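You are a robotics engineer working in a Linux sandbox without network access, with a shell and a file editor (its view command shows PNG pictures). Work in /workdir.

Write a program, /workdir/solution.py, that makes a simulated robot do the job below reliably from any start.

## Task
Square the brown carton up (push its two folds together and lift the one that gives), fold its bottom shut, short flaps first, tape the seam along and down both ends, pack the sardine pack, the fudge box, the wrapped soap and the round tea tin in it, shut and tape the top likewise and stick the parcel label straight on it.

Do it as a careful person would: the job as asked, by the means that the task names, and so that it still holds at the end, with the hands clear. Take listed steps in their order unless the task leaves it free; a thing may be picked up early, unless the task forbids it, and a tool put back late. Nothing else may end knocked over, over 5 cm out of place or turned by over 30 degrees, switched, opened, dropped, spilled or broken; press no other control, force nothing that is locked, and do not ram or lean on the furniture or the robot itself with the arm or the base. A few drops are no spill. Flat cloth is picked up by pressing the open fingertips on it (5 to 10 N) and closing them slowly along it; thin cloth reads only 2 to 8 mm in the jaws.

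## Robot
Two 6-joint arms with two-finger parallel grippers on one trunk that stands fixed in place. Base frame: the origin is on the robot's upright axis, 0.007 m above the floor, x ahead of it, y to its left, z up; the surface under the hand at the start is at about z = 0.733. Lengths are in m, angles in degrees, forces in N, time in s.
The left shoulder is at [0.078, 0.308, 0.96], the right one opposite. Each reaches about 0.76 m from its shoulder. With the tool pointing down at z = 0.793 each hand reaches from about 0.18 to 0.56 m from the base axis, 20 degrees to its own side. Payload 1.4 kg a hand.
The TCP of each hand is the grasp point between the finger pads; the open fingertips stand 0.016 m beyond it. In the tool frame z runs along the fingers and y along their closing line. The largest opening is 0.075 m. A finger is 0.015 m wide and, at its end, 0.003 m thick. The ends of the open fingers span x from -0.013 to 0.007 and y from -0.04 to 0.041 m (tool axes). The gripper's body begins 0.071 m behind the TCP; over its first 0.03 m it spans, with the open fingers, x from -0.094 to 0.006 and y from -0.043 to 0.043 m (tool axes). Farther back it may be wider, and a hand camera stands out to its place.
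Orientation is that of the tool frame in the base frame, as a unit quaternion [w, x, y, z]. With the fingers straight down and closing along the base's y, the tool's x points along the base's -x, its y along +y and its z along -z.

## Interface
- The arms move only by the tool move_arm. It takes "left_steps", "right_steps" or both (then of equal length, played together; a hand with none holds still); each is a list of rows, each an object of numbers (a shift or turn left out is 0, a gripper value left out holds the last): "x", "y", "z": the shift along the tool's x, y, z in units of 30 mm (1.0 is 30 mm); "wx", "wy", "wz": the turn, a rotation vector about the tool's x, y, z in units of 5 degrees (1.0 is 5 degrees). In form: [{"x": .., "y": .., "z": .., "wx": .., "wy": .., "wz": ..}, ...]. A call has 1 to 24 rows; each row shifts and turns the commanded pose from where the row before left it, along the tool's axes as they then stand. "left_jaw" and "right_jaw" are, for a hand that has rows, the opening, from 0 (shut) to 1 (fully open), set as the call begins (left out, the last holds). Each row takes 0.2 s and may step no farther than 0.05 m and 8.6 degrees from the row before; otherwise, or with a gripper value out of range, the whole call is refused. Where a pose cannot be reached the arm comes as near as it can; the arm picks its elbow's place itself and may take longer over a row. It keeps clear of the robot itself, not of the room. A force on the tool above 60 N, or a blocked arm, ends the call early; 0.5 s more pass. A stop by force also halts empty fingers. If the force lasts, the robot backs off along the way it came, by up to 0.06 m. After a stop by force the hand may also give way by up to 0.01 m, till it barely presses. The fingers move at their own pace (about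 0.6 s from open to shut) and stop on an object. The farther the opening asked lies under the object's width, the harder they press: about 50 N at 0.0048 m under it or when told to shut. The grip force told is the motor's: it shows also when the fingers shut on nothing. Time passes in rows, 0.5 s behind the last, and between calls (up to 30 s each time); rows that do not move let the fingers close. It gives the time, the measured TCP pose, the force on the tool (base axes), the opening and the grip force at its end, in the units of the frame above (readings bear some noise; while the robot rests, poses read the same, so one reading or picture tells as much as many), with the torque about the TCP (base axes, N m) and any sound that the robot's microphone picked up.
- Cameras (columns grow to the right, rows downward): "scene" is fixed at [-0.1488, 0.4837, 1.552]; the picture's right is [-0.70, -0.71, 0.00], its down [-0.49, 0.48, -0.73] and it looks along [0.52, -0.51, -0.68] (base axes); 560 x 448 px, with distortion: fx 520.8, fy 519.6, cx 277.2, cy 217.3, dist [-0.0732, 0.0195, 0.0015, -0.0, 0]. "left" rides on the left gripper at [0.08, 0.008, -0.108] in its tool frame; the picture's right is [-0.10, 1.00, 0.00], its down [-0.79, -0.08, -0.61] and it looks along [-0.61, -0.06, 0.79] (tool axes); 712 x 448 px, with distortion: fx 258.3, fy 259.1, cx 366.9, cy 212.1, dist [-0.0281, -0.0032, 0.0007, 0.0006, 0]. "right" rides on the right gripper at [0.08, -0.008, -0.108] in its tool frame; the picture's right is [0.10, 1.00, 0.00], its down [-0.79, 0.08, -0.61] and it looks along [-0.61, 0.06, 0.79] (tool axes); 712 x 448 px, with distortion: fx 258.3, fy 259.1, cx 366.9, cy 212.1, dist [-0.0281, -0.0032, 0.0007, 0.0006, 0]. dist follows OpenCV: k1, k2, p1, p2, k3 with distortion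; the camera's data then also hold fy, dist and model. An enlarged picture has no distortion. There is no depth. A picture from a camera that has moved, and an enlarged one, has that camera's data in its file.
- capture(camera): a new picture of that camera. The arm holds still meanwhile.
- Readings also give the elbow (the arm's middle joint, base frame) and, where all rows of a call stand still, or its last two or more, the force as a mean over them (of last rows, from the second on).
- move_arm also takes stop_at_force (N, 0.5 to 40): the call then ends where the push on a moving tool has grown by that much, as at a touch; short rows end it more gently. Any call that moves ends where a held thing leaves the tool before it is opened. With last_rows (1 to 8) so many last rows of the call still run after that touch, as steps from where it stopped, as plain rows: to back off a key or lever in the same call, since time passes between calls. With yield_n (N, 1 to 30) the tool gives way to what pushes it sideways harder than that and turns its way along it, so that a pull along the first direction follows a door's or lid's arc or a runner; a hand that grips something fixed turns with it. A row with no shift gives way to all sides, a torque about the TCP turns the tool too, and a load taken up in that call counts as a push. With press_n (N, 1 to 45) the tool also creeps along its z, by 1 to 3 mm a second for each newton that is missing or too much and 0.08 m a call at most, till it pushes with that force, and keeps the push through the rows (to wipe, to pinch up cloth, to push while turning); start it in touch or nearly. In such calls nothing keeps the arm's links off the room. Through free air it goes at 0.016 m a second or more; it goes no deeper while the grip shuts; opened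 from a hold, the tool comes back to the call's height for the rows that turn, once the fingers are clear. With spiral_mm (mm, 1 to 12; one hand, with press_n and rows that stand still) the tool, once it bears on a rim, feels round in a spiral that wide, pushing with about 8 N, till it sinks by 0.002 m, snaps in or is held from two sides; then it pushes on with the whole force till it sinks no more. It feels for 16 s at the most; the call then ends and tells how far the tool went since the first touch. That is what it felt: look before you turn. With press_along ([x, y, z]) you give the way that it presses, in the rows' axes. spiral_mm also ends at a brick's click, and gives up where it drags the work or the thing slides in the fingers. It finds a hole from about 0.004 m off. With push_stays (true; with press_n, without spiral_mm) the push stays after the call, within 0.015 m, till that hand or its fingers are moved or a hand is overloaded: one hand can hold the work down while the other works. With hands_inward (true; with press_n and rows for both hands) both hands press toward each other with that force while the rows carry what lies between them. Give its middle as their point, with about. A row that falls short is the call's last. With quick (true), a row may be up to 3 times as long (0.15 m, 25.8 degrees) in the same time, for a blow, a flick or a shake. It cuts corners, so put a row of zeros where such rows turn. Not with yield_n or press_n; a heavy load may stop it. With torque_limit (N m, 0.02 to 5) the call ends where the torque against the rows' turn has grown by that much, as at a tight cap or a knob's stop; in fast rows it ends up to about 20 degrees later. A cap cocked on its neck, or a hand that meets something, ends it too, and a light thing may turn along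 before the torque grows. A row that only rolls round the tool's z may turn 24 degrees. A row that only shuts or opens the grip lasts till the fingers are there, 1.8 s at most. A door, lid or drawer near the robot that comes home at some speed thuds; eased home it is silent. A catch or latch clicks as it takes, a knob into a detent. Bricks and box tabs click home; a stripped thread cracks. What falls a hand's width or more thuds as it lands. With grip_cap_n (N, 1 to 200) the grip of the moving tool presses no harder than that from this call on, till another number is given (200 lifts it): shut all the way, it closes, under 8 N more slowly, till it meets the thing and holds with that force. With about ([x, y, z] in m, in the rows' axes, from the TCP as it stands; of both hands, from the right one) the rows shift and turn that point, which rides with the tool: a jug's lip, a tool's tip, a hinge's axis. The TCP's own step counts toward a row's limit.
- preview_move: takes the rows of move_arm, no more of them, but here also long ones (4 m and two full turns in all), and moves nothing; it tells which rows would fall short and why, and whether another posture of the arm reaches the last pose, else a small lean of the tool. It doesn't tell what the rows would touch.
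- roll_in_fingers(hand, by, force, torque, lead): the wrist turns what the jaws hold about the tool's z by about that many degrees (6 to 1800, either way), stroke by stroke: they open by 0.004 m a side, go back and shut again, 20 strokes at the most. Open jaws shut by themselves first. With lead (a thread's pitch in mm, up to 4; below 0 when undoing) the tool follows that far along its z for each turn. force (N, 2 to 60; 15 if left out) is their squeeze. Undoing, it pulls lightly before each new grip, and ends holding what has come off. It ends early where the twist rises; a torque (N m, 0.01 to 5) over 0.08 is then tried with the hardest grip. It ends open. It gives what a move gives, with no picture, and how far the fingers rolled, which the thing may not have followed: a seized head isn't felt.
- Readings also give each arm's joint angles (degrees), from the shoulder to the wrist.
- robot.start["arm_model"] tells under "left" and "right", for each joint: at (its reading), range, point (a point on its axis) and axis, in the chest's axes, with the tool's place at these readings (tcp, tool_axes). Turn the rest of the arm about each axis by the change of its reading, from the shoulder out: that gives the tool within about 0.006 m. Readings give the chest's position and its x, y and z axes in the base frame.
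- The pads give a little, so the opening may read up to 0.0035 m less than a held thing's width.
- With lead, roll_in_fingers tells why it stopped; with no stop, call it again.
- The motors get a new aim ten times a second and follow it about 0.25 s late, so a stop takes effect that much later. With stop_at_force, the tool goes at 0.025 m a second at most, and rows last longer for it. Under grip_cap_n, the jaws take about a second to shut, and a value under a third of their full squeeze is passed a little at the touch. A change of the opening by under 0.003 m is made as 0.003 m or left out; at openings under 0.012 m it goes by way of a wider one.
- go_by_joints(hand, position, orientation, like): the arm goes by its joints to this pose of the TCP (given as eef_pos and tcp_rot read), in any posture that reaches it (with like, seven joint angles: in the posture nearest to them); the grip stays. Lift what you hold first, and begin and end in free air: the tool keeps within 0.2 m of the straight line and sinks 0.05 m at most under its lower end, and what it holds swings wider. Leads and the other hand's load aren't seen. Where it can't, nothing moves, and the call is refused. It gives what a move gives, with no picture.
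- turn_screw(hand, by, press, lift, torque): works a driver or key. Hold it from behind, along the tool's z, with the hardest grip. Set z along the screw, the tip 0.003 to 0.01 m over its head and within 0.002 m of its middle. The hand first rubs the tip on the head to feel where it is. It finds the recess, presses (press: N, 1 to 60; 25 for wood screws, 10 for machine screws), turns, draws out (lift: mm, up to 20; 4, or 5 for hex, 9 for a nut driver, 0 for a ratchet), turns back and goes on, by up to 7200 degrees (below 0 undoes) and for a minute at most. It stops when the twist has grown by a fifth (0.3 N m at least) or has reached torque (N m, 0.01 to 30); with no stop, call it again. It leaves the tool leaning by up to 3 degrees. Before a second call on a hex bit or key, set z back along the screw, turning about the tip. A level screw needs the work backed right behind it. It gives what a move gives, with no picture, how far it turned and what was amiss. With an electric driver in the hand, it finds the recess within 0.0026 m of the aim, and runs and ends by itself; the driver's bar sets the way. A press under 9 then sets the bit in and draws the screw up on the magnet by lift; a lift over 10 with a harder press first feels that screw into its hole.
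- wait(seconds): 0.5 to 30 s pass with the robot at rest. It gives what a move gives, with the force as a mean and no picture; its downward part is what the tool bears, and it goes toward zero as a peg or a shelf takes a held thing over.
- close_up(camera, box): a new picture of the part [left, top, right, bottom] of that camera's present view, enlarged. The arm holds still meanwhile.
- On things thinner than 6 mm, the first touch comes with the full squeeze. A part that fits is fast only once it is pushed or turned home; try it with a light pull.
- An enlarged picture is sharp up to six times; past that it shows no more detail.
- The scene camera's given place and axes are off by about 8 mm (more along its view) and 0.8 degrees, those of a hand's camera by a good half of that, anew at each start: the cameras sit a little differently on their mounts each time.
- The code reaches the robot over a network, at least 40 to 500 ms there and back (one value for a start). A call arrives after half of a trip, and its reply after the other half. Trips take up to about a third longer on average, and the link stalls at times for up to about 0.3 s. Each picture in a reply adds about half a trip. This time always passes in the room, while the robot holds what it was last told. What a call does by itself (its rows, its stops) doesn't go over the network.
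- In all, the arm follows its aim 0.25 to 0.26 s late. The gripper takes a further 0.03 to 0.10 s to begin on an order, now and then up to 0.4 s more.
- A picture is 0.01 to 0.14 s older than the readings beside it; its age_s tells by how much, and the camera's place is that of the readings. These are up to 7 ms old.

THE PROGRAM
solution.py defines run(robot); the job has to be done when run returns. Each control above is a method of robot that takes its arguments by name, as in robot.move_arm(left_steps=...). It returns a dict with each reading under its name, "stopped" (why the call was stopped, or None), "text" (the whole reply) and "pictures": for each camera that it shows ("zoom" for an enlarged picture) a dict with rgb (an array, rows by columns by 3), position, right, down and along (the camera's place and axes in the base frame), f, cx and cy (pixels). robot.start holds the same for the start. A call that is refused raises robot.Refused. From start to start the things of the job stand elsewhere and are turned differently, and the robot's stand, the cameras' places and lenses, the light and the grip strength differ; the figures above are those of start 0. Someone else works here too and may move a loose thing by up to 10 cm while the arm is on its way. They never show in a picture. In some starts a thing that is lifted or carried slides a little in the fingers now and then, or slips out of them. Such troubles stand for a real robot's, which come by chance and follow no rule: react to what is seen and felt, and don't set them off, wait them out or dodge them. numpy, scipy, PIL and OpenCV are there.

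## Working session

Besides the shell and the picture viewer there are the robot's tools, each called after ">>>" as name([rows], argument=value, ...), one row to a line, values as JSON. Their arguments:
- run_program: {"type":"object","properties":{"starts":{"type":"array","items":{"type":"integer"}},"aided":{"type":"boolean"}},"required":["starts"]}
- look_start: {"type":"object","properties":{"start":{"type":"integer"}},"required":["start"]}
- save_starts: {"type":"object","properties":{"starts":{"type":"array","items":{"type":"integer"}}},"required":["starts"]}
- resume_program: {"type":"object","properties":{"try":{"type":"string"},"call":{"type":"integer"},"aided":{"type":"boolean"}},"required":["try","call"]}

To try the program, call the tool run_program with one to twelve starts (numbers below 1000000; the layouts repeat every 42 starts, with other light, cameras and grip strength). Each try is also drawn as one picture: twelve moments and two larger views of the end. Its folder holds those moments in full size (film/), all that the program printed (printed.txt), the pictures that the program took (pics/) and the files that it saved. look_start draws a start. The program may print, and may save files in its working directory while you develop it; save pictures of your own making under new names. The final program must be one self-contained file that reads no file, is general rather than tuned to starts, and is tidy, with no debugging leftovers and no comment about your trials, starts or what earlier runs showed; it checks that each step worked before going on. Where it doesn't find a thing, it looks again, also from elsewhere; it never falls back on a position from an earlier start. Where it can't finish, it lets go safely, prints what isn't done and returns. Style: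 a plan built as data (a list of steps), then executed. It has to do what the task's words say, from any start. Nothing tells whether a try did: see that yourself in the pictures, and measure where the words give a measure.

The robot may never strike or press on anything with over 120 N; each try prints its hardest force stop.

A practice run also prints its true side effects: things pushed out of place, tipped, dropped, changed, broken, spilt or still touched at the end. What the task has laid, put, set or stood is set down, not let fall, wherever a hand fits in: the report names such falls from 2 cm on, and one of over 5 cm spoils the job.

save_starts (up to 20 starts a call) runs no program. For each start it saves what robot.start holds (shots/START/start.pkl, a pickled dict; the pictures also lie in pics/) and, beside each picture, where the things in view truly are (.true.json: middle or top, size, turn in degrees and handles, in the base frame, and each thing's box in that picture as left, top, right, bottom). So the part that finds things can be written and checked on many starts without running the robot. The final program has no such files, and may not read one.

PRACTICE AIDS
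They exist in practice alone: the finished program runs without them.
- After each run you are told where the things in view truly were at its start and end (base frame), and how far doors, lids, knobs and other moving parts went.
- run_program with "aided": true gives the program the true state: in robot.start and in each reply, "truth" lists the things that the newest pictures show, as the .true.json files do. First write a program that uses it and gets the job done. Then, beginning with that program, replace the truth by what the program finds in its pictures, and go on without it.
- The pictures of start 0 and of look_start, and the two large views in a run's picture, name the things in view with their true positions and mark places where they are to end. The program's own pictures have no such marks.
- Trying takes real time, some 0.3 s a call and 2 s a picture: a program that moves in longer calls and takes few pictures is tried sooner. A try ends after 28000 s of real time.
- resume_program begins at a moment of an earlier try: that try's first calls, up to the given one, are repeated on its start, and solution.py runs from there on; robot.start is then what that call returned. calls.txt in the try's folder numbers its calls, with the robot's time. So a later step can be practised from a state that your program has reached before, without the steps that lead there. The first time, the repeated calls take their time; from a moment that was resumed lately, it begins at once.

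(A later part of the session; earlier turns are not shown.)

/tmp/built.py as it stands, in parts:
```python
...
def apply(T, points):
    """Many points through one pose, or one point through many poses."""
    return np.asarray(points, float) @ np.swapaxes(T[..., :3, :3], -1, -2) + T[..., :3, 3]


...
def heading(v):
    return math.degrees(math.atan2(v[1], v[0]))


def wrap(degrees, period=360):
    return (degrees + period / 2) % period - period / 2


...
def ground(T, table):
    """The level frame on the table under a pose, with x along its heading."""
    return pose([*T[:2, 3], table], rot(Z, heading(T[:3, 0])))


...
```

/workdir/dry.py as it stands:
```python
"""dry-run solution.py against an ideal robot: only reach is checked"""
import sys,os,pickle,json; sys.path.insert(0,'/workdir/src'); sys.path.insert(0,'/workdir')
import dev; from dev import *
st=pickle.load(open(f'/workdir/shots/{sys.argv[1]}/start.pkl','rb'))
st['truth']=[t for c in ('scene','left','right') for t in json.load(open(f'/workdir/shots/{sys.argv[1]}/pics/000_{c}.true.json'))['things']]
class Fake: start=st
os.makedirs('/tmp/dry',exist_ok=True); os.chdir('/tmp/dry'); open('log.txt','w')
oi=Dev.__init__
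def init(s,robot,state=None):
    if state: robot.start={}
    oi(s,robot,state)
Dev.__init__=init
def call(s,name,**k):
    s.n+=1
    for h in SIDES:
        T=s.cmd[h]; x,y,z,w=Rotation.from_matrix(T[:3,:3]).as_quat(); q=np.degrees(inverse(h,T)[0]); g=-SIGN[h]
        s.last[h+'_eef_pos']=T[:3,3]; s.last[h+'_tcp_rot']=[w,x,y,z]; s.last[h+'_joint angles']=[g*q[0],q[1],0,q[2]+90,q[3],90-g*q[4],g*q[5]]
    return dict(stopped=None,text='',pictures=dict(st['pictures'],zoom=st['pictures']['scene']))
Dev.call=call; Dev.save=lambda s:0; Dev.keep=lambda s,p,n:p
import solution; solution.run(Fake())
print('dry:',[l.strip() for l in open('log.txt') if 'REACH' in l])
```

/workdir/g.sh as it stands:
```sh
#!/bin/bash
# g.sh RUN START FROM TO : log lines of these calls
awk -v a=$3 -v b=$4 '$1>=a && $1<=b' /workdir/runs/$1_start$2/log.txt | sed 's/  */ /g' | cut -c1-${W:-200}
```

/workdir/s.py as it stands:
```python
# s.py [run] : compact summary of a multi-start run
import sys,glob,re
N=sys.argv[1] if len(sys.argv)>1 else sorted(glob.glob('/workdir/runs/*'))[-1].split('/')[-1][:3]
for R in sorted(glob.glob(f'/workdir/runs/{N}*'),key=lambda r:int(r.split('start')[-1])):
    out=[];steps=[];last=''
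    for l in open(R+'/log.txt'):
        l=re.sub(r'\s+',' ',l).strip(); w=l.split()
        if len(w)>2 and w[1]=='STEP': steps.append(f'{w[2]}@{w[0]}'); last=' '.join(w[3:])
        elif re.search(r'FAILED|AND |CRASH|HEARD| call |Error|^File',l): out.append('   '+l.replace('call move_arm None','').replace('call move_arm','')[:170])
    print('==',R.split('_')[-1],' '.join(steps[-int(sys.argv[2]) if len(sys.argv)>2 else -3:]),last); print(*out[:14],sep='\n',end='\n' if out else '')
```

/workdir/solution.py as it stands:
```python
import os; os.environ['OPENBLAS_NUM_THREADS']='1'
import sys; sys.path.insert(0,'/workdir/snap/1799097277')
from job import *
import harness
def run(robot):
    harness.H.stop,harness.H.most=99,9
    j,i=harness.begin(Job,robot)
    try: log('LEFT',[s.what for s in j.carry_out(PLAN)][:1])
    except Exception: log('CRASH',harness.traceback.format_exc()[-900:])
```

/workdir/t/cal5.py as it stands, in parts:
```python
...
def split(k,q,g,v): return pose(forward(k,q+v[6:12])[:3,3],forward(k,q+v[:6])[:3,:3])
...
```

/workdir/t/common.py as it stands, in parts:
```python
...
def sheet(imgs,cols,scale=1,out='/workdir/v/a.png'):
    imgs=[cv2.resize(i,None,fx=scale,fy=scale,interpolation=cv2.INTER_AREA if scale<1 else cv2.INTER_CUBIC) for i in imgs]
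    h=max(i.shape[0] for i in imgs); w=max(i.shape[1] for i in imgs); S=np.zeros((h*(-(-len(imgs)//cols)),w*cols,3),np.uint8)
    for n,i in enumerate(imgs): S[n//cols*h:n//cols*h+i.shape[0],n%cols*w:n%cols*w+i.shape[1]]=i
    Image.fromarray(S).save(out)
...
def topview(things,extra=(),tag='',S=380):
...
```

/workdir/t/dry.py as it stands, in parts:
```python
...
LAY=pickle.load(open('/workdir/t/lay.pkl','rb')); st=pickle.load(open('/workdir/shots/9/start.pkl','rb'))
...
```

```bash
cd /workdir; python3 s.py 108 2 | cut -c1-150 | awk '!s[substr($0,8)]++'; cat p/taper.py
```

```text
== start20 20@1674 20@1820 set_for_taping | sim 2468 wall 3454 cpu 321
   1135 FAILED set_for_taping the carton is not where it was put (set_for_taping:71 set_handy:76 shift:69)
   1399 FAILED tape the left hand lacks reach or room (tape:130 come_to:180)
== start21 24@1757 25@1833 press_label | sim 2640 wall 3430 cpu 386
   731 FAILED pack the fingers met something on their way to the sardine pack (pack:82 take:125 seize:102)
   1227 FAILED fold_long the long flaps sprang back too far (fold_long:237)
== start22 8@1070 8@1206 set_for_taping | sim 1575 wall 2388 cpu 214
   104  stopped in row 1 (right hand): the held thing left the tool; the commanded pose is now the measured one ()
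   537 FAILED tape the tape did not stick all along (tape:141)
   642 FAILED tape the left hand lacks reach or room (tape:130 come_to:180)
   1007 FAILED tape the tape did not stick all along (tape:141)
   1185 FAILED tape the tape gun's roller left its way (tape:135 lay_tape:95 roll:88)
== start23 24@1806 25@1882 press_label | sim 2447 wall 3397 cpu 287
   95 FAILED open_up a fingertip met something above the table (open_up:365 break_open:224 seat_tips:205 feel_table:109)
   222 FAILED open_up the jaws missed the flap (open_up:367 stand:351 pinch:306)
   1182 HEARD (crack)
   1203 FAILED pack the fudge box did not get down to its place (pack:91 put:149)
== start24 2@589 2@722 lay_handy | sim 1214 wall 1446 cpu 313
   210 FAILED open_up the carton did not open (open_up:365 break_open:247)
   617 FAILED open_up the right hand was held up (open_up:365 break_open:234 push_folds:196 move:182 play:169)
== start25 8@647 8@670 set_for_taping | sim 1020 wall 1341 cpu 191
   558 FAILED tape the right hand lacks reach or room (tape:110 take_gun:110 move_gun:96 haul_gun:79 come_to:180)
== start26 24@1505 25@1580 press_label | sim 2464 wall 3053 cpu 254
   494 FAILED tape the fingers met something on their way to the tape gun (tape:110 take_gun:110 move_gun:97 take:125 seize:102)
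   694  stopped in row 7 (right hand): the held thing left the tool; the commanded pose is now the measured one ()
   694 FAILED return_gun stopped in row 7 (right hand): the held thing left the tool; the commanded pose is now the measured one (return_gun:129 move_
   724  stopped in row 2 (right hand): the force on the tool passed its limit at 60 N (the readings are from after the stop); the commanded pose is no
   724 FAILED return_gun stopped in row 2 (right hand): the force on the tool passed its limit at 60 N (the readings are from after the stop); the com
== start27 2@199 2@225 lay_handy | sim 316 wall 456 cpu 104
   100 FAILED open_up the right hand lacks reach or room (open_up:365 break_open:222 come_to:180)
== start28 24@1233 25@1307 press_label | sim 1728 wall 2506 cpu 224
== start29 24@1360 25@1436 press_label | sim 2255 wall 2881 cpu 242
   726 FAILED pack the jaws missed the sardine pack (pack:82 take:125 seize:104)
== start30 24@1380 25@1455 press_label | sim 2172 wall 2954 cpu 241
   683  (left hand out of reach, approached as far as the arm can: row 17 (row 17: the arm would meet the robot's body; short by 0.006 m and 3.0 degre
   684 FAILED pack a pose was out of reach (pack:82 take:116 make_way:114 lookout:207 go:177 play:165)
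   771 HEARD (crack)
   942  (the right forearm leant on something, up to 5 N)
   943  (the right forearm leant on something, up to 12 N)
   944 call wait None (the right forearm leant on something, up to 13 N)
   946  (the right forearm leant on something, up to 13 N)
from gunner import *

# ---------------------------------------------------------------- taping

# The roller's way: along the seam and above it, the gun's backward lean, and the push along the seam and upward.
# It goes lightly round the edges, where a push would make it jump.
END = LENGTH / 2 + CARD / 2 + ROLLER
TAPE_WAY = np.array([(-END - 0.05, -0.03, 12, 0, 0), (-END - 0.004, -0.068, 12, 0, 0), (-END, -0.068, 12, 6.2, 0), (-END, -0.011, 12, 6.2, 0),
                     (-END, -0.013, 12, 1, 0), (-END + 0.002, 0.015, 14, 0.5, 0), (-0.107, ROLLER + 0.002, 16, 0.5, 0),
                     (-0.107, ROLLER, 16, 0.5, -6), (-0.116, ROLLER, 16, 0, -6), (0.01, ROLLER, 16, 0.7, -6),
                     (0.092, ROLLER, -25, 0.7, -6), (0.114, ROLLER, -30, 0, -6), (0.114, ROLLER, -30, 0, -1), (END + 0.002, 0.012, -40, 0, 0),
                     (END + 0.002, -0.016, -45, 0, 0), (END, -0.016, -45, -5.4, 0), (END, -0.068, -45, -5.4, 0), (END + 0.004, -0.068, -45, 0, 0),
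                     (END + 0.045, -0.066, -31, 0, 0)])

# The way's stretches: from which row to which, and how often the tape is heard to pay out if it sticks all along: one way, and to and fro.
UP_WALL, OVER_EDGE, FIRST_HALF = (0, 3, 3, 3), (3, 8, 0, 0), (8, 9, 6, 11)
SECOND_HALF, DOWN_WALL, CUT = (9, 11, 5, 9), (11, 16, 3, 3), (16, 18, 0, 0)
HANDOVER = SECOND_HALF[0]

# The left hand holds first on both long flaps, then beside the seam; steeply and with both pads, else it slides or digs in.
# The jaws' opening; and the choices for the far fingertip's place along and across the seam, and the hand's heading, tilt and roll.
FIRST_HOLD = OPEN, grid((0.065, 0.08), [-OPEN / 2], [0], range(0, 37, 4), [180])
SECOND_HOLD = 0.055, grid((0.06, 0.08, 0.1), [-0.074], range(50, 91, 5), (31, 35, 39), [0])


def gun_poses(S, way):
    return S @ pose(way[:, :1] * X + way[:, 1:2] * Z, rot(Y, -way[:, 2]) @ axes(Y, -Z))


class Taper(Gunner):
    """Tapes a seam with the gun in the right hand, while the left one holds the carton."""

    def taping(self):
        """The errand of taking the gun in a grip that reaches all along the seam."""
        grips, prefer = gun_grips(True)
        stages = [Stage(gun @ GUN_HOLD @ grips @ turn(Y, slid), 0, ()) for gun in gun_poses(seam_frame(self.carton), TAPE_WAY) for slid in (-3, 3)]
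        prefer = prefer + np.minimum(2 * self.rate("right", stages, stay=0), DOABLE)
        return Errand("tape gun", grips, prefer - prefer.min())

    def hold_for(self, S, moments, opening, choices):
        """The left hand's best way to press on the shut carton while the gun passes."""
        along, _, head, tilt, roll = choices.T
        turns, solids = rot(Z, -head) @ rot(Y, 180 + tilt) @ rot(Z, roll), self.solids("carton", "tape gun")
        poses = S @ tip_at(choices[:, :3] * [1, 1, 0] + opening / 2 * np.abs(turns[:, :, 1]) * [-1, 1, 0], turns)
        stages = [Stage(P, opening, solids + gun, other=q) for P, some in ((pose(0.075 * Z) @ poses, moments[:1]), (poses, moments)) for gun, q in some]
        return self.choose("left", stages, ((tilt - 25) / 30) ** 2 + 10 * (along - along.min()))

    def tape_plan(self, carton, grip):
        """The right hand's way with the gun, and the left hand's two holds."""
        S, held = seam_frame(carton), balls_round(shape("tape gun", Thing(pose())), grip)
        guns = gun_poses(S, TAPE_WAY)
        way = self.choose("right", [Stage(gun @ grip, 0.022, self.solids("carton", "tape gun"), held=held) for gun in guns], stay=0)
        bulk = [solid._replace(half=np.add(solid.half, 0.012 * bool(solid.colour))) for solid in shape("tape gun", Thing(pose()))]
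        passing = [(moved(gun, bulk), q) for gun, q in zip(guns, self.arms["right"].inverse(way.poses)[0])][HANDOVER:]
        return way, self.hold_for(S, passing[:1], *FIRST_HOLD), self.hold_for(S, passing, *SECOND_HOLD)

    def set_for_taping(self, attempt, end):
        """Set the carton so that the gun gets all along its seam. If the gun is in the hand already, it is put back for this only at need."""
        def cost(carton, grip=GUN_HOLD @ gun_grips(True)[0][2]):
            return max(0, np.dot([choice.cost for choice in self.tape_plan(carton, grip)], [3, 1, 1]) - 3.5)

        if self.load["right"].name:
            folded = flap_angles(self.watch(free=["left"]), LONG, end).min() > AJAR - 5
            if folded and cost(self.carton, inv(self.load["right"].thing.pose)) < 2 * FAIR:
                return
            self.return_gun(0)
            if not folded:
                raise Failed("a long flap has risen")
        elif self.gun_amiss()[0] > 0.1 and attempt < 2:
            self.return_gun(0)
        self.set_handy(attempt, TAPING, further_cost=cost)

    def roll(self, S, way):
        """Run the roller through these rows of its way. Where it presses, it follows the card as that yields, and is held back if it runs ahead."""
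        grip, plane = inv(self.load["right"].thing.pose), S[:3, :3:2]
        for start, goal in zip(way, way[1:]):
            for step in np.linspace(start, goal, int(np.linalg.norm((goal - start)[:2]) / 0.017) + 2)[1:]:
                gun, push, inward = gun_poses(S, step[None])[0], plane @ step[3:], plane @ np.sign(np.trunc(step[3:] / 3))
                sunk = np.clip((self.point("right") - gun[:3, 3]) @ inward, -0.006, 0.014) if self.push["right"] @ inward > 3 else 0.006
                onward = plane @ np.sign(np.trunc((goal - start)[:2] / 0.01)) * inward.any()
                gun = pose(sunk * inward + 0.8 * min(0, self.lag("right") @ onward) * onward) @ gun
                heard = len(self.sounds)  #D
                self.creep({"right": gun @ grip}, 0.004, 2, 4, {"right": unit(push)}, speed=0.04, push={"right": push})
                log("     roll", mm(step[:2]), mm(apply(inv(S), self.point("right"))), (self.effort("right") @ S[:3, :3]).round(), self.sounds[heard:].replace("heard: ", ""))  #D
                if self.opening("right") < 0.012:
                    raise Failed("the tape gun slipped out of the jaws")
                if inward.any() and np.linalg.norm(self.lag("right")) > 0.022:
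                    raise Failed("the tape gun's roller left its way")

    def lay_tape(self, S, *stretches):
        """Roll along stretches, and to and fro over each, more firmly, if too little tape paid out. Gives whether it stuck all along."""
        stuck = True
        for first, last, once, twice in stretches:
            way = TAPE_WAY[first:last + 1]
            self.roll(S, way)
            log("   rips", self.sounds.count("rip"), "of", once)  #D
            if self.sounds.count("rip") < once:
                firm, self.sounds = way[np.abs(way[:, 3:] - way[-1, 3:]).max(1) < 1] * [1, 1, 1, 1.25, 1.4], ""
                back = np.where(np.abs(firm[:, 3:4]) < 1, [1, 1, 1, -1, 1], 1) * firm
                self.roll(S, [*back[::-1], *firm])
                log("   again", self.sounds.count("rip"))  #D
                stuck &= self.sounds.count("rip") >= twice
            self.sounds = ""
        return stuck

    def tape(self, attempt, end):
        """Press the long flaps shut, and lay tape up one end of the carton, along the seam and down the other end."""
        self.shut.discard(end)
        if not self.load["right"].name:
            self.take_gun(self.taping())
        for _ in range(2):
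            way, first, second = self.tape_plan(self.watch(free=["left"]), inv(self.load["right"].thing.pose))
            log("   tape", why(way, first, second))  #D
            self.come_to([way, first], (None, OPEN))
            self.check_held("right")
        self.move({"left": pose(0.035 * Z) @ first.poses[1]}, 0.05)
        self.creep({"left": first.poses[1]}, 0.005, 2, loose={"left": Z}, speed=GENTLY, push={"left": -20 * Z})
        carton = self.watch(bent(self.carton, {(wall, end): 90 for wall in WALLS}), free=())
        if flap_angles(carton, LONG, end).min() < 78:
            raise Failed("the long flaps did not go down")
        S, self.things["carton"] = seam_frame(carton), bent(carton, {(wall, end): 90 for wall in WALLS})
        self.shut.add(end)
        self.load["right"] = self.load["right"]._replace(point=self.load["right"].thing.pose[:3, 3])
        self.sounds = ""
        stuck = self.lay_tape(S, UP_WALL, OVER_EDGE, FIRST_HALF)
        self.ease(*SIDES, right=-6 * Z)
        self.move({"left": first.poses[0]}, 0.05)
        second = self.tape_plan(self.watch(free=()), inv(self.load["right"].thing.pose))[2]
        log("   second", why(second))  #D
        self.come_to([second], SECOND_HOLD[:1])
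        self.move({"left": pose(0.03 * Z) @ second.poses[1]})
        self.creep({"left": second.poses[1]}, 0.004, 2, loose={"left": Z}, speed=0.035)
        self.move({"left": second.poses[1]}, rest=3, push={"left": (0.7 * len(self.packed) - 20) * Z})
        S = seam_frame(self.watch(free=()))
        stuck &= self.lay_tape(S, SECOND_HALF, DOWN_WALL, CUT)
        self.load["right"] = self.load["right"]._replace(point=TIP)
        self.lift_off("left")
        log("   lifted off", mm(self.lag("left")), self.effort("left").round())  #D
        self.lookout("left", S[:3, 3], 0.5, 0.45)
        if not stuck:
            raise Failed("the tape did not stick all along")
```

```bash
cd /workdir; sed -n 1,255p p/former.py
```

```text
from mover import *

# ---------------------------------------------------------------- forming the carton

# The corners of the shut fingers' tip, and the ways in which the fingers' edges run from them.
TIP_CORNERS, FINGER_EDGES = grid((0.0075, -0.0075), (-0.003, 0.003), [0]), grid((0, -1), (-0.29, 0.29), [-1])
PINCH, LOOSE, ASTRIDE, CARTON_WEIGHT = 0.05, 0.018, 0.046, 1.4

# The corner's angle in the flat carton, when the newly opened one is let go, and from where it springs back to square.
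FLAT, SPRUNG, OVERBENT = 2, 60, 135.5

# Where both arms reach all round the flat carton: x, y and the heading of its length.
OPENING_SPOT = np.array([0.43, -0.24, 80])

# The flat carton's half sizes, and its middle in its level frame.
SLAB, SLAB_MIDDLE = np.array([0.206, 0.1355, 0.004]), pose(-0.085 * X)

# The same for the standing carton, whose best heading depends on the work.
WORK_SPOT, FOLDING, TAPING = np.array([0.41, -0.2]), 116, 128


def sheared(carton, corner, share=0.5):
    """The carton with another corner angle; it stays in place this share of the way from its front wall to its back wall."""
    other = bent(carton, {"corner": corner})
    shift = carton_plates(carton)["back"].pose[:3, 3] - carton_plates(other)["back"].pose[:3, 3]
    return other._replace(pose=pose(share * shift) @ other.pose)


def tipped(carton):
    """The lying carton, with its bottom end raised."""
    edge = apply(carton.pose, [0, -(WIDTH + CARD) / 2, HEIGHT / 2 + FLAP])
    return carton._replace(pose=pose(edge, rot(carton.pose[:3, 0], 25)) @ pose(-edge) @ carton.pose)


def astride(corner):
    """The opening of jaws astride a fold with this angle."""
    return ASTRIDE * np.interp(corner, (55, 90, 105), (0.62, 1, 1.2))


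def overhung(slabs):
    """What it costs that the flat carton, with its middle at these poses, would catch under the robot's trunk as it opens."""
    rim = grid(np.linspace(-1, 1, 21), (-1, 1), [0], [0]) * [*SLAB, 0]
    near = distance(carry(slabs, rim) * [1, 1, 0] + TRUNK[0].pose[:3, 3], TRUNK[0]).min(-1)
    return np.maximum(0, 0.03 - near) / 0.008


def slant(turns, outward):
    """By how many degrees the shut fingers' foremost edge leans outward from upright."""
    edges = turns @ FINGER_EDGES.T
    return np.degrees(np.arctan2(outward @ edges, Z @ edges)).min(-1)


def tip_on(point, turns, *normals):
    """Tool poses whose shut fingertips touch, at the point, the faces with these normals."""
    return tip_at(point + sum((np.abs(n @ turns) @ [0.008, 0.003, 0])[..., None] * n for n in normals), turns)


class Former(Mover):
    """Opens the flat carton, stands it up and squares it."""

    def fold_push(self, side, carton, angles, other=None, but=()):
        """The way of a hand's shut tips at its fold, from above the table through these corner angles.

        Only a push on the very crease opens the carton, so the tips are so turned that, stood on the table, their foremost corner is level with it."""
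        G = ground(carton.pose, self.table)
        out = SIGN[side] * G[:3, 0]
        creases = [[-0.12, 0, CARD] - rot(Y, a) @ X * (0.17 if a < 80 else 0.145) if side == "right" else [0.12, 0, CARD] for a in (FLAT, *angles)]
        skew, tilt, roll = grid(range(-70, 71, 10), range(20, 57, 4), range(0, 360, 15)).T
        turns = rot(Z, heading(-out) + skew) @ rot(Y, 180 - tilt) @ rot(Z, roll)
        ends = TIP_CORNERS @ np.swapaxes(turns, 1, 2)
        behind, heights = (v - v.min(1, keepdims=True) for v in (ends @ out, ends[..., 2]))
        miss = np.where(behind < 0.001, np.abs(heights - creases[0][2]), 0).max(1)
        prefer = (miss / 0.001) ** 2 + (skew / 60) ** 2 + ((tilt - 38) / 20) ** 2 + np.maximum(0, 1 - slant(turns, out) / 8) ** 2
        n, along = grid(np.flatnonzero(prefer < 2.5), (0, -0.018, 0.018, -0.033, 0.033)).T
        turns, ends, behind, prefer = (v[n.astype(int)] for v in (turns, ends, behind, prefer))
        poses = [tip_at(apply(G, crease + along[:, None] * Y) - ends[np.arange(len(n)), behind.argmin(1)], turns) for crease in creases[1:]]
        poses = [pose(0.02 * out + 0.04 * Z) @ poses[0], pose(0.008 * out) @ poses[0]] + poses
        stages = [Stage(P, 0, self.solids("carton", *but), moved(pose(-0.012 * out), shape("carton", bent(carton, {"corner": a}))), other=other)
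                  for P, a in zip(poses, [angles[0], angles[0], *angles])]
        Q = self.arms[side].inverse(poses[2])[0]
        stages.append(Stage(pose(0.02 * Z) @ self.arms[side].forward(Q + self.give(side, Q, -30 * out)), 0, ()))
        return self.choose(side, stages, prefer + (along / 0.04) ** 2)

    def fold_pushes(self, carton, angles, but=()):
        left = self.fold_push("left", carton, angles, None, but)
        return [left, self.fold_push("right", carton, angles, self.arms["left"].inverse(left.poses[2])[0], but)]

    def straddle(self, carton, angles, other=None, but=()):
        """The way of the right hand onto the raised fold and through these corner angles, with a fingertip on each wall beside it."""
        G, stages = ground(carton.pose, self.table), []
        apart = ANY_TURN[:, :, 1] * np.sign(ANY_TURN[:, 2, 1:2])
        inward, up = (ASTRIDE * apart @ G[:3, ::2]).T
        upper = np.outer(inward, X) + 0.008 * np.abs(ANY_TURN[:, :, 0] @ G[:3, :3]) * [-1, 0, 1]
        for a in angles:
            plates = carton_plates(bent(carton, {"corner": a}))
            top = apply(inv(G), corners([plates["back"]]))
            poses = tip_at(apply(G, [top[:, 0].min(), 0, top[:, 2].max()] + upper) - astride(a) / 2 * apart, ANY_TURN)
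            stages.append(Stage(poses, astride(a), self.solids("carton", *but), moved(G @ pose([0.008, 0, -0.004]) @ inv(G), plates.values()), other=other))
        stages.insert(0, stages[0]._replace(poses=pose(0.025 * Z - 0.035 * G[:3, 0]) @ stages[0].poses, opening=ASTRIDE))
        return self.choose("right", stages, (np.maximum(0, 0.032 - upper[:, 0]) / 0.008) ** 2 + (np.maximum(0, 0.028 - up) / 0.008) ** 2)

    def feel_table(self, choices):
        """Ease the tips onto the table under their second poses. Gives their poses, raised or lowered so that those just touch it."""
        goals = {c.side: tip_on(np.r_[apply(c.poses[1], TIP)[:2], self.table], c.poses[1][:3, :3], Z) for c in choices}
        self.creep({side: pose(0.012 * Z) @ goal for side, goal in goals.items()}, tries=1, speed=0.07)
        self.move(goals, GENTLY, push={side: -4 * Z for side in goals})
        log("   table felt", [(mm(self.lag(side)), self.effort(side).round()) for side in goals])  #D
        if min(self.lag(side)[2] for side in goals) < -0.009:
            raise Failed("a fingertip met something above the table")
        return {c.side: pose((self.point(c.side)[2] + 0.001 - apply(c.poses[1], TIP)[2]) * Z) @ c.poses for c in choices}

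    def opening_cost(self, carton):
        """How hard the flat carton is to open and take where it lies, were the goods out of the way."""
        left, right = self.fold_pushes(carton, (FLAT, 25, 60, 88), GOODS)
        holding = self.straddle(carton, (25, 60, 100), but=GOODS)
        standing = self.stand_plan(bent(carton, {"corner": 94}), self.arms["right"].inverse(holding.poses[-1])[0], but=GOODS, most=2)[1]
        return max(overhung(ground(carton.pose, 0) @ SLAB_MIDDLE), *(choice.cost for choice in (left, right, holding, standing)))

    def nudge_plan(self, carton, trouble, blocked):
        """The push on an edge that brings the flat carton nearest to where it is easily opened, if any does; but not along the blocked ways."""
        G = ground(carton.pose, self.table) @ SLAB_MIDDLE
        edge, along, aside, length = grid((0, 90, 180, 270), np.linspace(-0.88, 0.88, 7), (-11, 0, 11), (0.03, 0.06, 0.095)).T
        normals = rot(Z, edge) @ X
        points, ways = (normals + along[:, None] * np.cross(Z, normals)) * SLAB * [1, 1, 0], -rot(Z, edge + aside) @ X
        lever = np.cross(points, ways)[:, 2]
        twist = np.c_[ways, np.outer(lever / 0.12 ** 2, Z)] * (length / (1 + (lever / 0.12) ** 2))[:, None]
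        places = [G @ nudge(share * twist) for share in (0, 0.25, 0.5, 0.75, 1)]
        fixed, hands = self.solids("carton", *GOODS), [Solid(pose([0.245 * s, 0, 0.045]), (0.03, 0.02, 0.02)) for s in (1, -1)]

        def badness(P):
            yaw = np.degrees(np.arctan2(P[:, 1, 0], P[:, 0, 0]))
            return (((np.c_[P[:, :2, 3], yaw] - OPENING_SPOT) / [0.07, 0.12, 16]) ** 2).sum(1) + self.crowding(P, hands, fixed, 0.03, 9) / 5 + overhung(P)

        def squeeze(P):
            return self.crowding(P, [Solid(pose(0.01 * Z), SLAB)], self.solids("carton"), 0.015, 0.06)

        loss = badness(places[-1]) - badness(G[None]) + np.maximum(0, np.max([squeeze(P) for P in places[2::2]], 0) - 0.7 * squeeze(G[None])) + 3 * length
        loss += sum(99 * (ways @ G[:3, :3].T @ way > 0.7) for way in blocked)

        def plan(n):
            out, choices = G[:3, :3] @ normals[n], []
            poses = [tip_on(apply(P[n], points[n] + 0.002 * Z), ANY_TURN, out, Z) for P in places]
            poses = [pose(0.014 * out + 0.045 * Z) @ poses[0], pose(0.012 * out) @ poses[0]] + poses
            for side in SIDES:
                J = self.arms[side].jacobian(self.arms[side].inverse(poses[4])[0], TIP)
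                sinking = (J[:, 2] * (-out @ J) / STIFFNESS).sum(1) / (J[:, 2] ** 2 / STIFFNESS).sum(1)
                prefer = np.maximum(0, sinking) ** 2 + np.minimum(0, slant(ANY_TURN, out) / 25) ** 2 + 2 + 2 * ANY_TURN[:, 2, 2]
                choices.append(self.choose(side, [Stage(P, 0, self.solids("carton")) for P in poses], prefer))
            choice = cheapest(choices)
            after = carton._replace(pose=places[-1][n] @ inv(G) @ carton.pose)
            return (choice.cost + min(self.opening_cost(after), 6)) / 3 if choice.cost < FAIR else 99, (choice, out, after)

        cost, made = cheapest_of(loss, plan, 60)
        log("   nudge", badness(G[None]), cost, made[0].side, made[0].cost, mm(made[2].pose[:2, 3]), heading(made[2].pose[:3, 0]))  #D
        return made if cost < min(trouble, 6) / 3 + 0.5 * (trouble > FAIR) else None

    def lay_handy(self, attempt):
        """Push the flat carton by its edges to where both hands can get at it, and move the goods that are in the way."""
        if not lying(self.carton):
            return
        standing = resting(bent(self.carton, {"corner": 90})._replace(pose=self.carton.pose @ turn(X, 90)), self.table)
        places, cost = self.work_spots([standing], but=GOODS)
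        work = Solid(places[cost.argmin()] @ standing.pose, (LENGTH / 2 + 0.065, WIDTH / 2 + 0.04, 0.3))
        self.make_room(work, Solid(ground(self.carton.pose, self.table) @ SLAB_MIDDLE, (0.3, 0.1, 0.3)))
        blocked = []
        for pushes in range(9 * (angle(self.carton, "corner") < 14)):
            trouble = self.opening_cost(self.watch())
            log("   opening cost", trouble)  #D
            plan = pushes < 8 and trouble > (1.8 if pushes else 2.5) and self.nudge_plan(self.carton, trouble, blocked)
            if not plan:
                break
            choice, out, after = plan
            self.make_way(choice)
            self.come_to([choice])
            way = self.feel_table([choice])[choice.side]
            for goal in way[1:]:
                self.creep({choice.side: goal}, 0.002, 2, 5, {choice.side: [out, np.cross(Z, out)]}, speed=0.05)
                log("     push", mm(self.point(choice.side)[2] - self.table), mm(self.lag(choice.side)), self.effort(choice.side).round())  #D
                if np.linalg.norm(self.effort(choice.side)) > 9 or np.linalg.norm(self.lag(choice.side)) > 0.023:
                    blocked.append(-out)
                    break
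            else:
                blocked = []
            self.move({choice.side: pose(0.01 * out + 0.05 * Z) @ self.hand(choice.side)})
            self.things["carton"] = after
            self.step_back(choice.side)
        G, hand = ground(self.carton.pose, self.table), np.vstack(hand_parts(0))
        low = carry(inv(G) @ self.fold_push("left", self.carton, (FLAT, 88), but=GOODS).poses[1], hand)
        low = low[low[:, 2] - hand[:, 3] < 0.06]
        if self.fold_push("left", self.carton, (FLAT, 88)).cost > 2:
            self.make_room(Solid(G @ pose((low.min(0) + low.max(0)) / 2), np.ptp(low, axis=0) / 2 + [0.04, 0.04, 0.3]), work)

    def push_folds(self, goals, span, force, corner, speed=0.07, rest=0, **options):
        """Move the hands on, while the right one pushes along its wall and the left one holds against that."""
        along = force * (math.cos(math.radians(corner)) * span - math.sin(math.radians(corner)) * Z)
        self.move(goals, speed, rest, push={"left": -max(along @ span, 0) * span - min(2, 0.4 * force) * Z, "right": along}, **options)
        self.things["carton"] = bent(self.carton, {"corner": corner})

    def leave_fold(self, span):
        """Draw the left tip out from under its fold."""
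        self.move({"left": pose([0.012 * span + 0.001 * Z, 0.028 * span + 0.006 * Z, 0.028 * span + 0.05 * Z]) @ self.hand("left")}, 0.05)

    def seat_tips(self, choices):
        """Stand the right tip on the table, and push the carton up to it with the left one. Gives the hands' ways from there, and the way between them."""
        ways = self.feel_table(choices)
        span = unit((self.point("left") - self.point("right")) * [1, 1, 0])
        ways["right"] = pose((self.point("right") - apply(ways["right"][2], TIP)) * [1, 1, 0]) @ ways["right"]
        self.move({"right": ways["right"][2]}, GENTLY, 2, push={"right": -3 * Z})
        stop = ((apply(ways["right"][2], TIP) - apply(choices[1].poses[2], TIP)) @ span - 0.006) * span
        self.move({"left": pose(0.012 * Z) @ ways["left"][1]}, 0.06)
        self.creep({"left": pose(0.0015 * Z) @ ways["left"][1]}, 0.0015, speed=0.04)
        self.creep({"left": pose(stop + 0.001 * Z) @ ways["left"][2]}, 0.002, 3, 3, {"left": np.cross(Z, span)}, speed=GENTLY)
        ways["left"] = pose((self.point("left") - apply(ways["left"][2], TIP)) * [1, 1, 0]) @ ways["left"]
        self.move({"left": ways["left"][2]}, GENTLY, 2, push={"left": -3 * Z - 2 * span})
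        return ways, span

    def break_open(self, carton, attempt):
        """Push the carton's folds together, lift the right one till the creases yield, and let it sink back as far as it will."""
        angles = (FLAT, 12, 25, 40, 60, 75, 88, 100)
        choices = self.fold_pushes(carton, angles)
        log("   folds", why(*choices))  #D
        self.come_to(choices, most=2 * FAIR)
        self.check_still(carton, 0.006)
        ways, span = self.seat_tips(choices)

        def goals(n):
            return {side: way[n] for side, way in ways.items()}

        most = 17 + 3 * (attempt % 4)
        forces = np.interp(angles, (FLAT, 12, 25, 40, 75, 90), (0.7 * most, most, 0.5 * most + 8, 0.5 * most + 3.5, 5, 1.5))
        self.push_folds(goals(2), span, 0.3 * most, 20, GENTLY, 3)
        for n, force in enumerate(forces, 2):
            corner = angles[n - 2]
            self.push_folds(goals(n), span, force, max(0.82 * corner, corner - 5), 0.07 if n > 2 else GENTLY, 3 * (n == 2))
            apart = np.linalg.norm(self.point("left") - self.point("right")) + 0.0007 * np.linalg.norm(self.effort("right")) - 0.008
            peek("truth", (n, force, mm(apart), [(mm(apply(inv(ground(carton.pose, self.table)), self.point(k))), self.effort(k).round()) for k in SIDES]))  #D
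            if apart > 0.406 if corner > 35 else apart < abs(0.24 + 0.17 * np.exp(1j * math.radians(corner))) - 0.014:
                break
        else:
            self.wait(8)
        self.push_folds(goals(n), span, 1.5, corner, rest=2)
        away = pose([0.03 * Z - 0.02 * span, 0.09 * Z - 0.03 * span]) @ ways["right"][2]
        self.move({"right": np.r_[pose(-0.02 * Z) @ ways["right"][n:3:-1], away]}, 0.07)
        self.leave_fold(span)
        self.step_back("right")
        if angle(self.watch(*[bent(carton, {"corner": a}) for a in (25, 42, 4)]), "corner") < 14:
            raise Failed("the carton did not open")

    def raise_walls(self, carton):
        """Lift the fold that has given till the walls stand upright, if the hands can get at it. The right hand stays on it, and holds the carton down."""
        corner = angle(carton, "corner")
        angles = [corner] + [a for a in (40, 58, 75, 90) if a > corner + 5] + [103, 95]
        left = self.fold_push("left", carton, (corner, 95))
        right = self.straddle(carton, angles, self.arms["left"].inverse(left.poses[2])[0])
        log("   astride", why(left, right))  #D
```

```bash
cd /workdir; W=230 ./g.sh 108 27 45 150 | grep -v "seen [stfwl]\|down\|trim" | head -24
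```

```text
47 STEP 1 calibrate | sim 104 wall 166 cpu 26
53 seen carton 0.85/0.85 324 [463 -193 88] yaw 98 roll 90 pitch 0 c 2 top [0 -0 0 -0] bot [-0 0 1 -2] ERR [0 0 0] -0.3 [-0 0 -0 0 -0 -0 0 1 -2]
53 opening cost 12.6
53 nudge [11.2] -5.43 right 0.707 [484 -185] 102
58 table felt (([4 2 2] [1 1 -4]))
59 push 3 [4 -0 -0] [1 1 -1]
60 push 4 [-1 1 -2] [0 -0 -1]
61 push 3 [-2 1 -1] [0 0 -0]
62 push 3 [0 1 -0] [1 0 -1]
63 push 3 [-0 1 -0] [1 0 -1]
64 push 3 [-0 1 -0] [0 0 -0]
69 seen carton 0.84/0.84 306 [482 -186 88] yaw 103 roll 90 pitch 0 c 2 top [0 -0 2 -1] bot [0 1 2 -2] ERR [0 -1 -0] -0.6 [-0 0 -0 2 -1 0 0 2 -2]
69 opening cost 9.44
69 nudge [3.39] 2.91 right 0.772 [465 -163] 107
69 pick fudge box ((l 0))
78 gripped fudge box 45 44 9.2
79 lifted 45 9.4
82 held fudge box 0.937 56 [1 1 -1] [-0 1 -0] (ERR [1 0 3])
82 put fudge box ((l 0)) [275 100 766]
94 STEP 2 lay_handy | sim 180 wall 241 cpu 43
100 seen carton 0.85/0.85 403 [482 -187 88] yaw 103 roll 90 pitch 0 c 3 top [-0 -0 3 -0] bot [-1 0 2 -1] ERR [-0 -2 0] -0.5 [1 -0 -0 3 -0 -1 -0 2 -1]
100 folds ((left 4.17 margin 7 lack [0.3 0.5 0.5 0.5 0.5 0.5 0.5 0.5 0.5 0.7 0] q [-46 40 34 -36 -1 105]) (right 17.5 margin 4 lack [0.6 1.9 1.9 0.9 0 0 0 0 0 0 0] q [-32 67 -46 65 35 -53]))
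100 FAILED open_up the right hand lacks reach or room (open_up:365 break_open:222 come_to:180)
103 at failure TRUE [482 -185 88] yaw 103 roll 90 pitch 0 c 2 top [0 0 -0 0] bot [0 0 -0 0]
```

```bash
cd /workdir; ls shots | tr '\n' ' '; cat t/mklay.py; sed -n '/def topview/,$p' t/common.py; python3 - <<'E'
import json,glob
for f in sorted(glob.glob('/workdir/shots/9/**/*.true.json',recursive=True)):
    d=json.load(open(f)); d=d if isinstance(d,list) else d.get('things',d)
    print(f,[t['name'] for t in d if 'brown' not in t['name']])
E
cd t; python3 -c "
from dry import *
print(LAY.keys())"
```

```text
0 1 10 11 12 13 14 15 16 17 18 19 2 3 4 5 6 7 8 9 from common import *
from survey import *
import harness
st=pickle.load(open('/workdir/shots/9/start.pkl','rb'))
class Fake: start=st; Refused=KeyError
j=Surveyor(Fake()); L={}
for n in (0,1,2,3,5,6,7,8,10,11,16,18):
    V=[]
    for f in sorted(glob.glob(f'/workdir/runs/022_start{n}/s0*.pkl')):
        D=pickle.load(open(f,'rb')); j.reply=D['last']; V.append(j.view(j.snapshot(f.split('_')[-1][:-4],D['pic'])))
    T=pickle.load(open(f'/workdir/runs/022_start{n}/st11.pkl','rb'))['T']; harness.H.T={k.replace('brown carton ',''):dict(v,n=0) for k,v in T.items()}
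    th={k:harness.true_thing(k) for k in ('carton','feeder','tape gun',*GOODS)}; zt=T['brown carton']['centre'][2]-.002 if 'brown carton' in T else th['carton'].pose[2,3]-.089
    B=th['carton'].pose; th['carton']=th['carton']._replace(pose=pose([*B[:2,3],zt+.089],rot(Z,heading(B[:3,0]))@rot(X,90)))
    for k in th:
        if th[k] is None: th[k]=search(k,V,stances(k,zt),BENCH).thing; print(n,k)
    for k in GOODS: th[k].pose[2,3]=zt+GOODS[k][1][2]
    th['leaflet']=search_leaflet(V,zt,corners(shape('carton',th['carton'])).mean(0),TRUNK[:1]).thing; L[n]=(zt,th)
d=pickle.load(open('/workdir/runs/046_start9/ck01.pkl','rb'))[0]; L[9]=(d['table'],d['things'])
pickle.dump(L,open('lay.pkl','wb'))
def topview(things,extra=(),tag='',S=380):
    img=np.full((int(.9*S),int(1.4*S),3),245,np.uint8); px=lambda P:(np.c_[.48-P[:,1],.95-P[:,0]]*S).astype(np.int32)
    for k in SIDES:
        for r in (.02,.5): cv2.circle(img,tuple(int(a) for a in px(SHOULDER[k][None])[0]),int(r*S),(190,190,190),1)
    cv2.line(img,(0,int(.79*S)),(999,int(.79*S)),(150,150,150),1)
    C={'card':(170,120,60),'yellow':(220,190,0),'purple':(120,40,150),'pink':(240,130,160),'green':(30,130,50),'orange':(240,130,0),'blue':(30,80,200),'white':(0,170,170),'dark':(0,0,0),None:(150,150,150)}
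    for s in [s for n,t in things.items() for s in shape(n,t)]+list(extra):
        P=apply(s.pose,PRISMS[s.sides][1].reshape(-1,3)*s.half); cv2.polylines(img,[cv2.convexHull(px(P))],True,C.get(s.colour,s.colour),1,cv2.LINE_AA)
    cv2.putText(img,tag,(5,22),0,0.7,(0,0,0),2); return img
/workdir/shots/9/pics/000_left.true.json ['sardine pack', 'fudge box', 'wrapped soap', 'round tea tin', 'parcel label', 'label feeder']
/workdir/shots/9/pics/000_right.true.json ['sardine pack', 'fudge box', 'wrapped soap', 'round tea tin', 'parcel label', 'label feeder']
/workdir/shots/9/pics/000_scene.true.json ['sardine pack', 'fudge box', 'wrapped soap', 'round tea tin', 'parcel label', 'label feeder']
dict_keys([0, 1, 2, 3, 5, 6, 7, 8, 10, 11, 16, 18, 9, 12, 13, 14, 15, 17, 19])
```

```bash
cd /workdir/t; cat > addlay.py <<'E'
from dry import *
from job import *
for R in glob.glob(f'/workdir/runs/{sys.argv[1]}_start*'):
    f=open(sorted(glob.glob(R+'/ck*.pkl'))[0],'rb'); pickle.load(f); d=pickle.load(f)[0]; LAY[int(R.split('start')[-1])%42]=(d['table'],d['things'])
pickle.dump(LAY,open('lay.pkl','wb'))
E
python3 addlay.py 108; cat > tv.py <<'E'
from dry import *
from job import *
I=[]
for n in sorted(LAY):
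    th=LAY[n][1]; I.append(topview(th,tag=str(n),S=190)); G=ground(th['carton'].pose,0)@SLAB_MIDDLE; L=th['leaflet'].pose
    loc=lambda P:(*mm(apply(inv(G),P[:3,3])[:2]).astype(int),round(wrap(heading(P[:3,0])-heading(G[:3,0])+90,360)))
    print(n,'slab',mm(G[:2,3]),round(heading(G[:3,0])),'gun %d %d %d'%loc(th['tape gun'].pose),'feeder %d %d %d'%loc(th['feeder'].pose),'leaflet %d %d %d'%loc(L))
sheet(I,6)
E
python3 tv.py
```

```text
0 slab [ 380. -283.] 88 gun -373 -267 19 feeder 342 -122 -11 leaflet 34 -179 8
1 slab [ 367. -356.] 64 gun -277 -218 31 feeder 410 -16 4 leaflet 202 -238 3
2 slab [ 275. -355.] 74 gun -334 -254 -1 feeder 328 -188 1 leaflet 66 -370 1
3 slab [ 319. -367.] 98 gun -469 -138 1 feeder 257 -255 -30 leaflet -84 -270 -12
5 slab [ 534. -315.] 73 gun -400 -102 26 feeder 314 -66 0 leaflet -22 -149 2
6 slab [ 388. -357.] 73 gun -222 -328 10 feeder 407 -52 7 leaflet 190 -317 21
7 slab [ 450. -413.] 82 gun -351 -84 15 feeder 394 -52 -6 leaflet 2 -226 6
8 slab [ 325. -294.] 86 gun -394 -166 10 feeder 345 -125 0 leaflet -1 -294 1
9 slab [ 424. -111.] 81 gun -353 -322 36 feeder 291 -110 42 leaflet -11 -207 8
10 slab [ 516. -232.] 125 gun -422 76 -34 feeder 289 -205 1 leaflet -23 -276 -32
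11 slab [ 507. -183.] 96 gun -394 -166 10 feeder 345 -125 0 leaflet -5 -296 0
12 slab [ 445. -380.] 87 gun -302 -177 27 feeder 391 -107 -11 leaflet 50 -276 3
13 slab [ 469. -271.] 71 gun -360 -221 0 feeder 345 -32 20 leaflet 15 -214 9
14 slab [ 423. -174.] 101 gun -356 -195 2 feeder 416 -158 -18 leaflet 61 -242 -21
15 slab [ 546. -229.] 93 gun -433 -149 3 feeder 418 -29 7 leaflet 26 -214 -12
16 slab [ 465. -262.] 58 gun -328 -325 24 feeder 415 35 40 leaflet 114 -222 18
17 slab [ 368. -367.] 87 gun -279 -250 25 feeder 415 -120 1 leaflet 226 -371 6
18 slab [ 376. -257.] 117 gun -407 -31 -29 feeder 236 -245 -25 leaflet -78 -292 -16
19 slab [ 392. -223.] 71 gun -383 -299 8 feeder 347 5 19 leaflet 91 -313 25
20 slab [ 340. -195.] 117 gun -391 -72 -11 feeder 313 -258 -25 leaflet -55 -279 -15
21 slab [ 336. -328.] 92 gun -393 -168 11 feeder 346 -124 0 leaflet -4 -292 0
22 slab [ 381. -245.] 87 gun -293 -224 20 feeder 303 -209 10 leaflet -70 -320 8
23 slab [ 467. -221.] 102 gun -394 -168 10 feeder 345 -124 0 leaflet -1 -293 0
24 slab [ 244. -445.] 55 gun -209 -86 92 feeder 335 -100 -10 leaflet -6 -304 3
25 slab [ 524. -430.] 86 gun -370 -63 28 feeder 363 -69 -19 leaflet -24 -158 4
26 slab [ 543. -315.] 133 gun -342 171 -45 feeder 234 -330 -66 leaflet -77 -295 -51
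27 slab [ 475. -278.] 98 gun -308 -72 9 feeder 354 -23 20 leaflet 52 -199 9
28 slab [ 405. -195.] 114 gun -475 22 -19 feeder 135 -270 -23 leaflet -235 -207 -35
29 slab [ 411. -215.] 106 gun -444 0 -13 feeder 267 -258 -15 leaflet -46 -276 -36
30 slab [ 470. -370.] 115 gun -328 -17 1 feeder 323 -269 -22 leaflet -55 -244 -14
```

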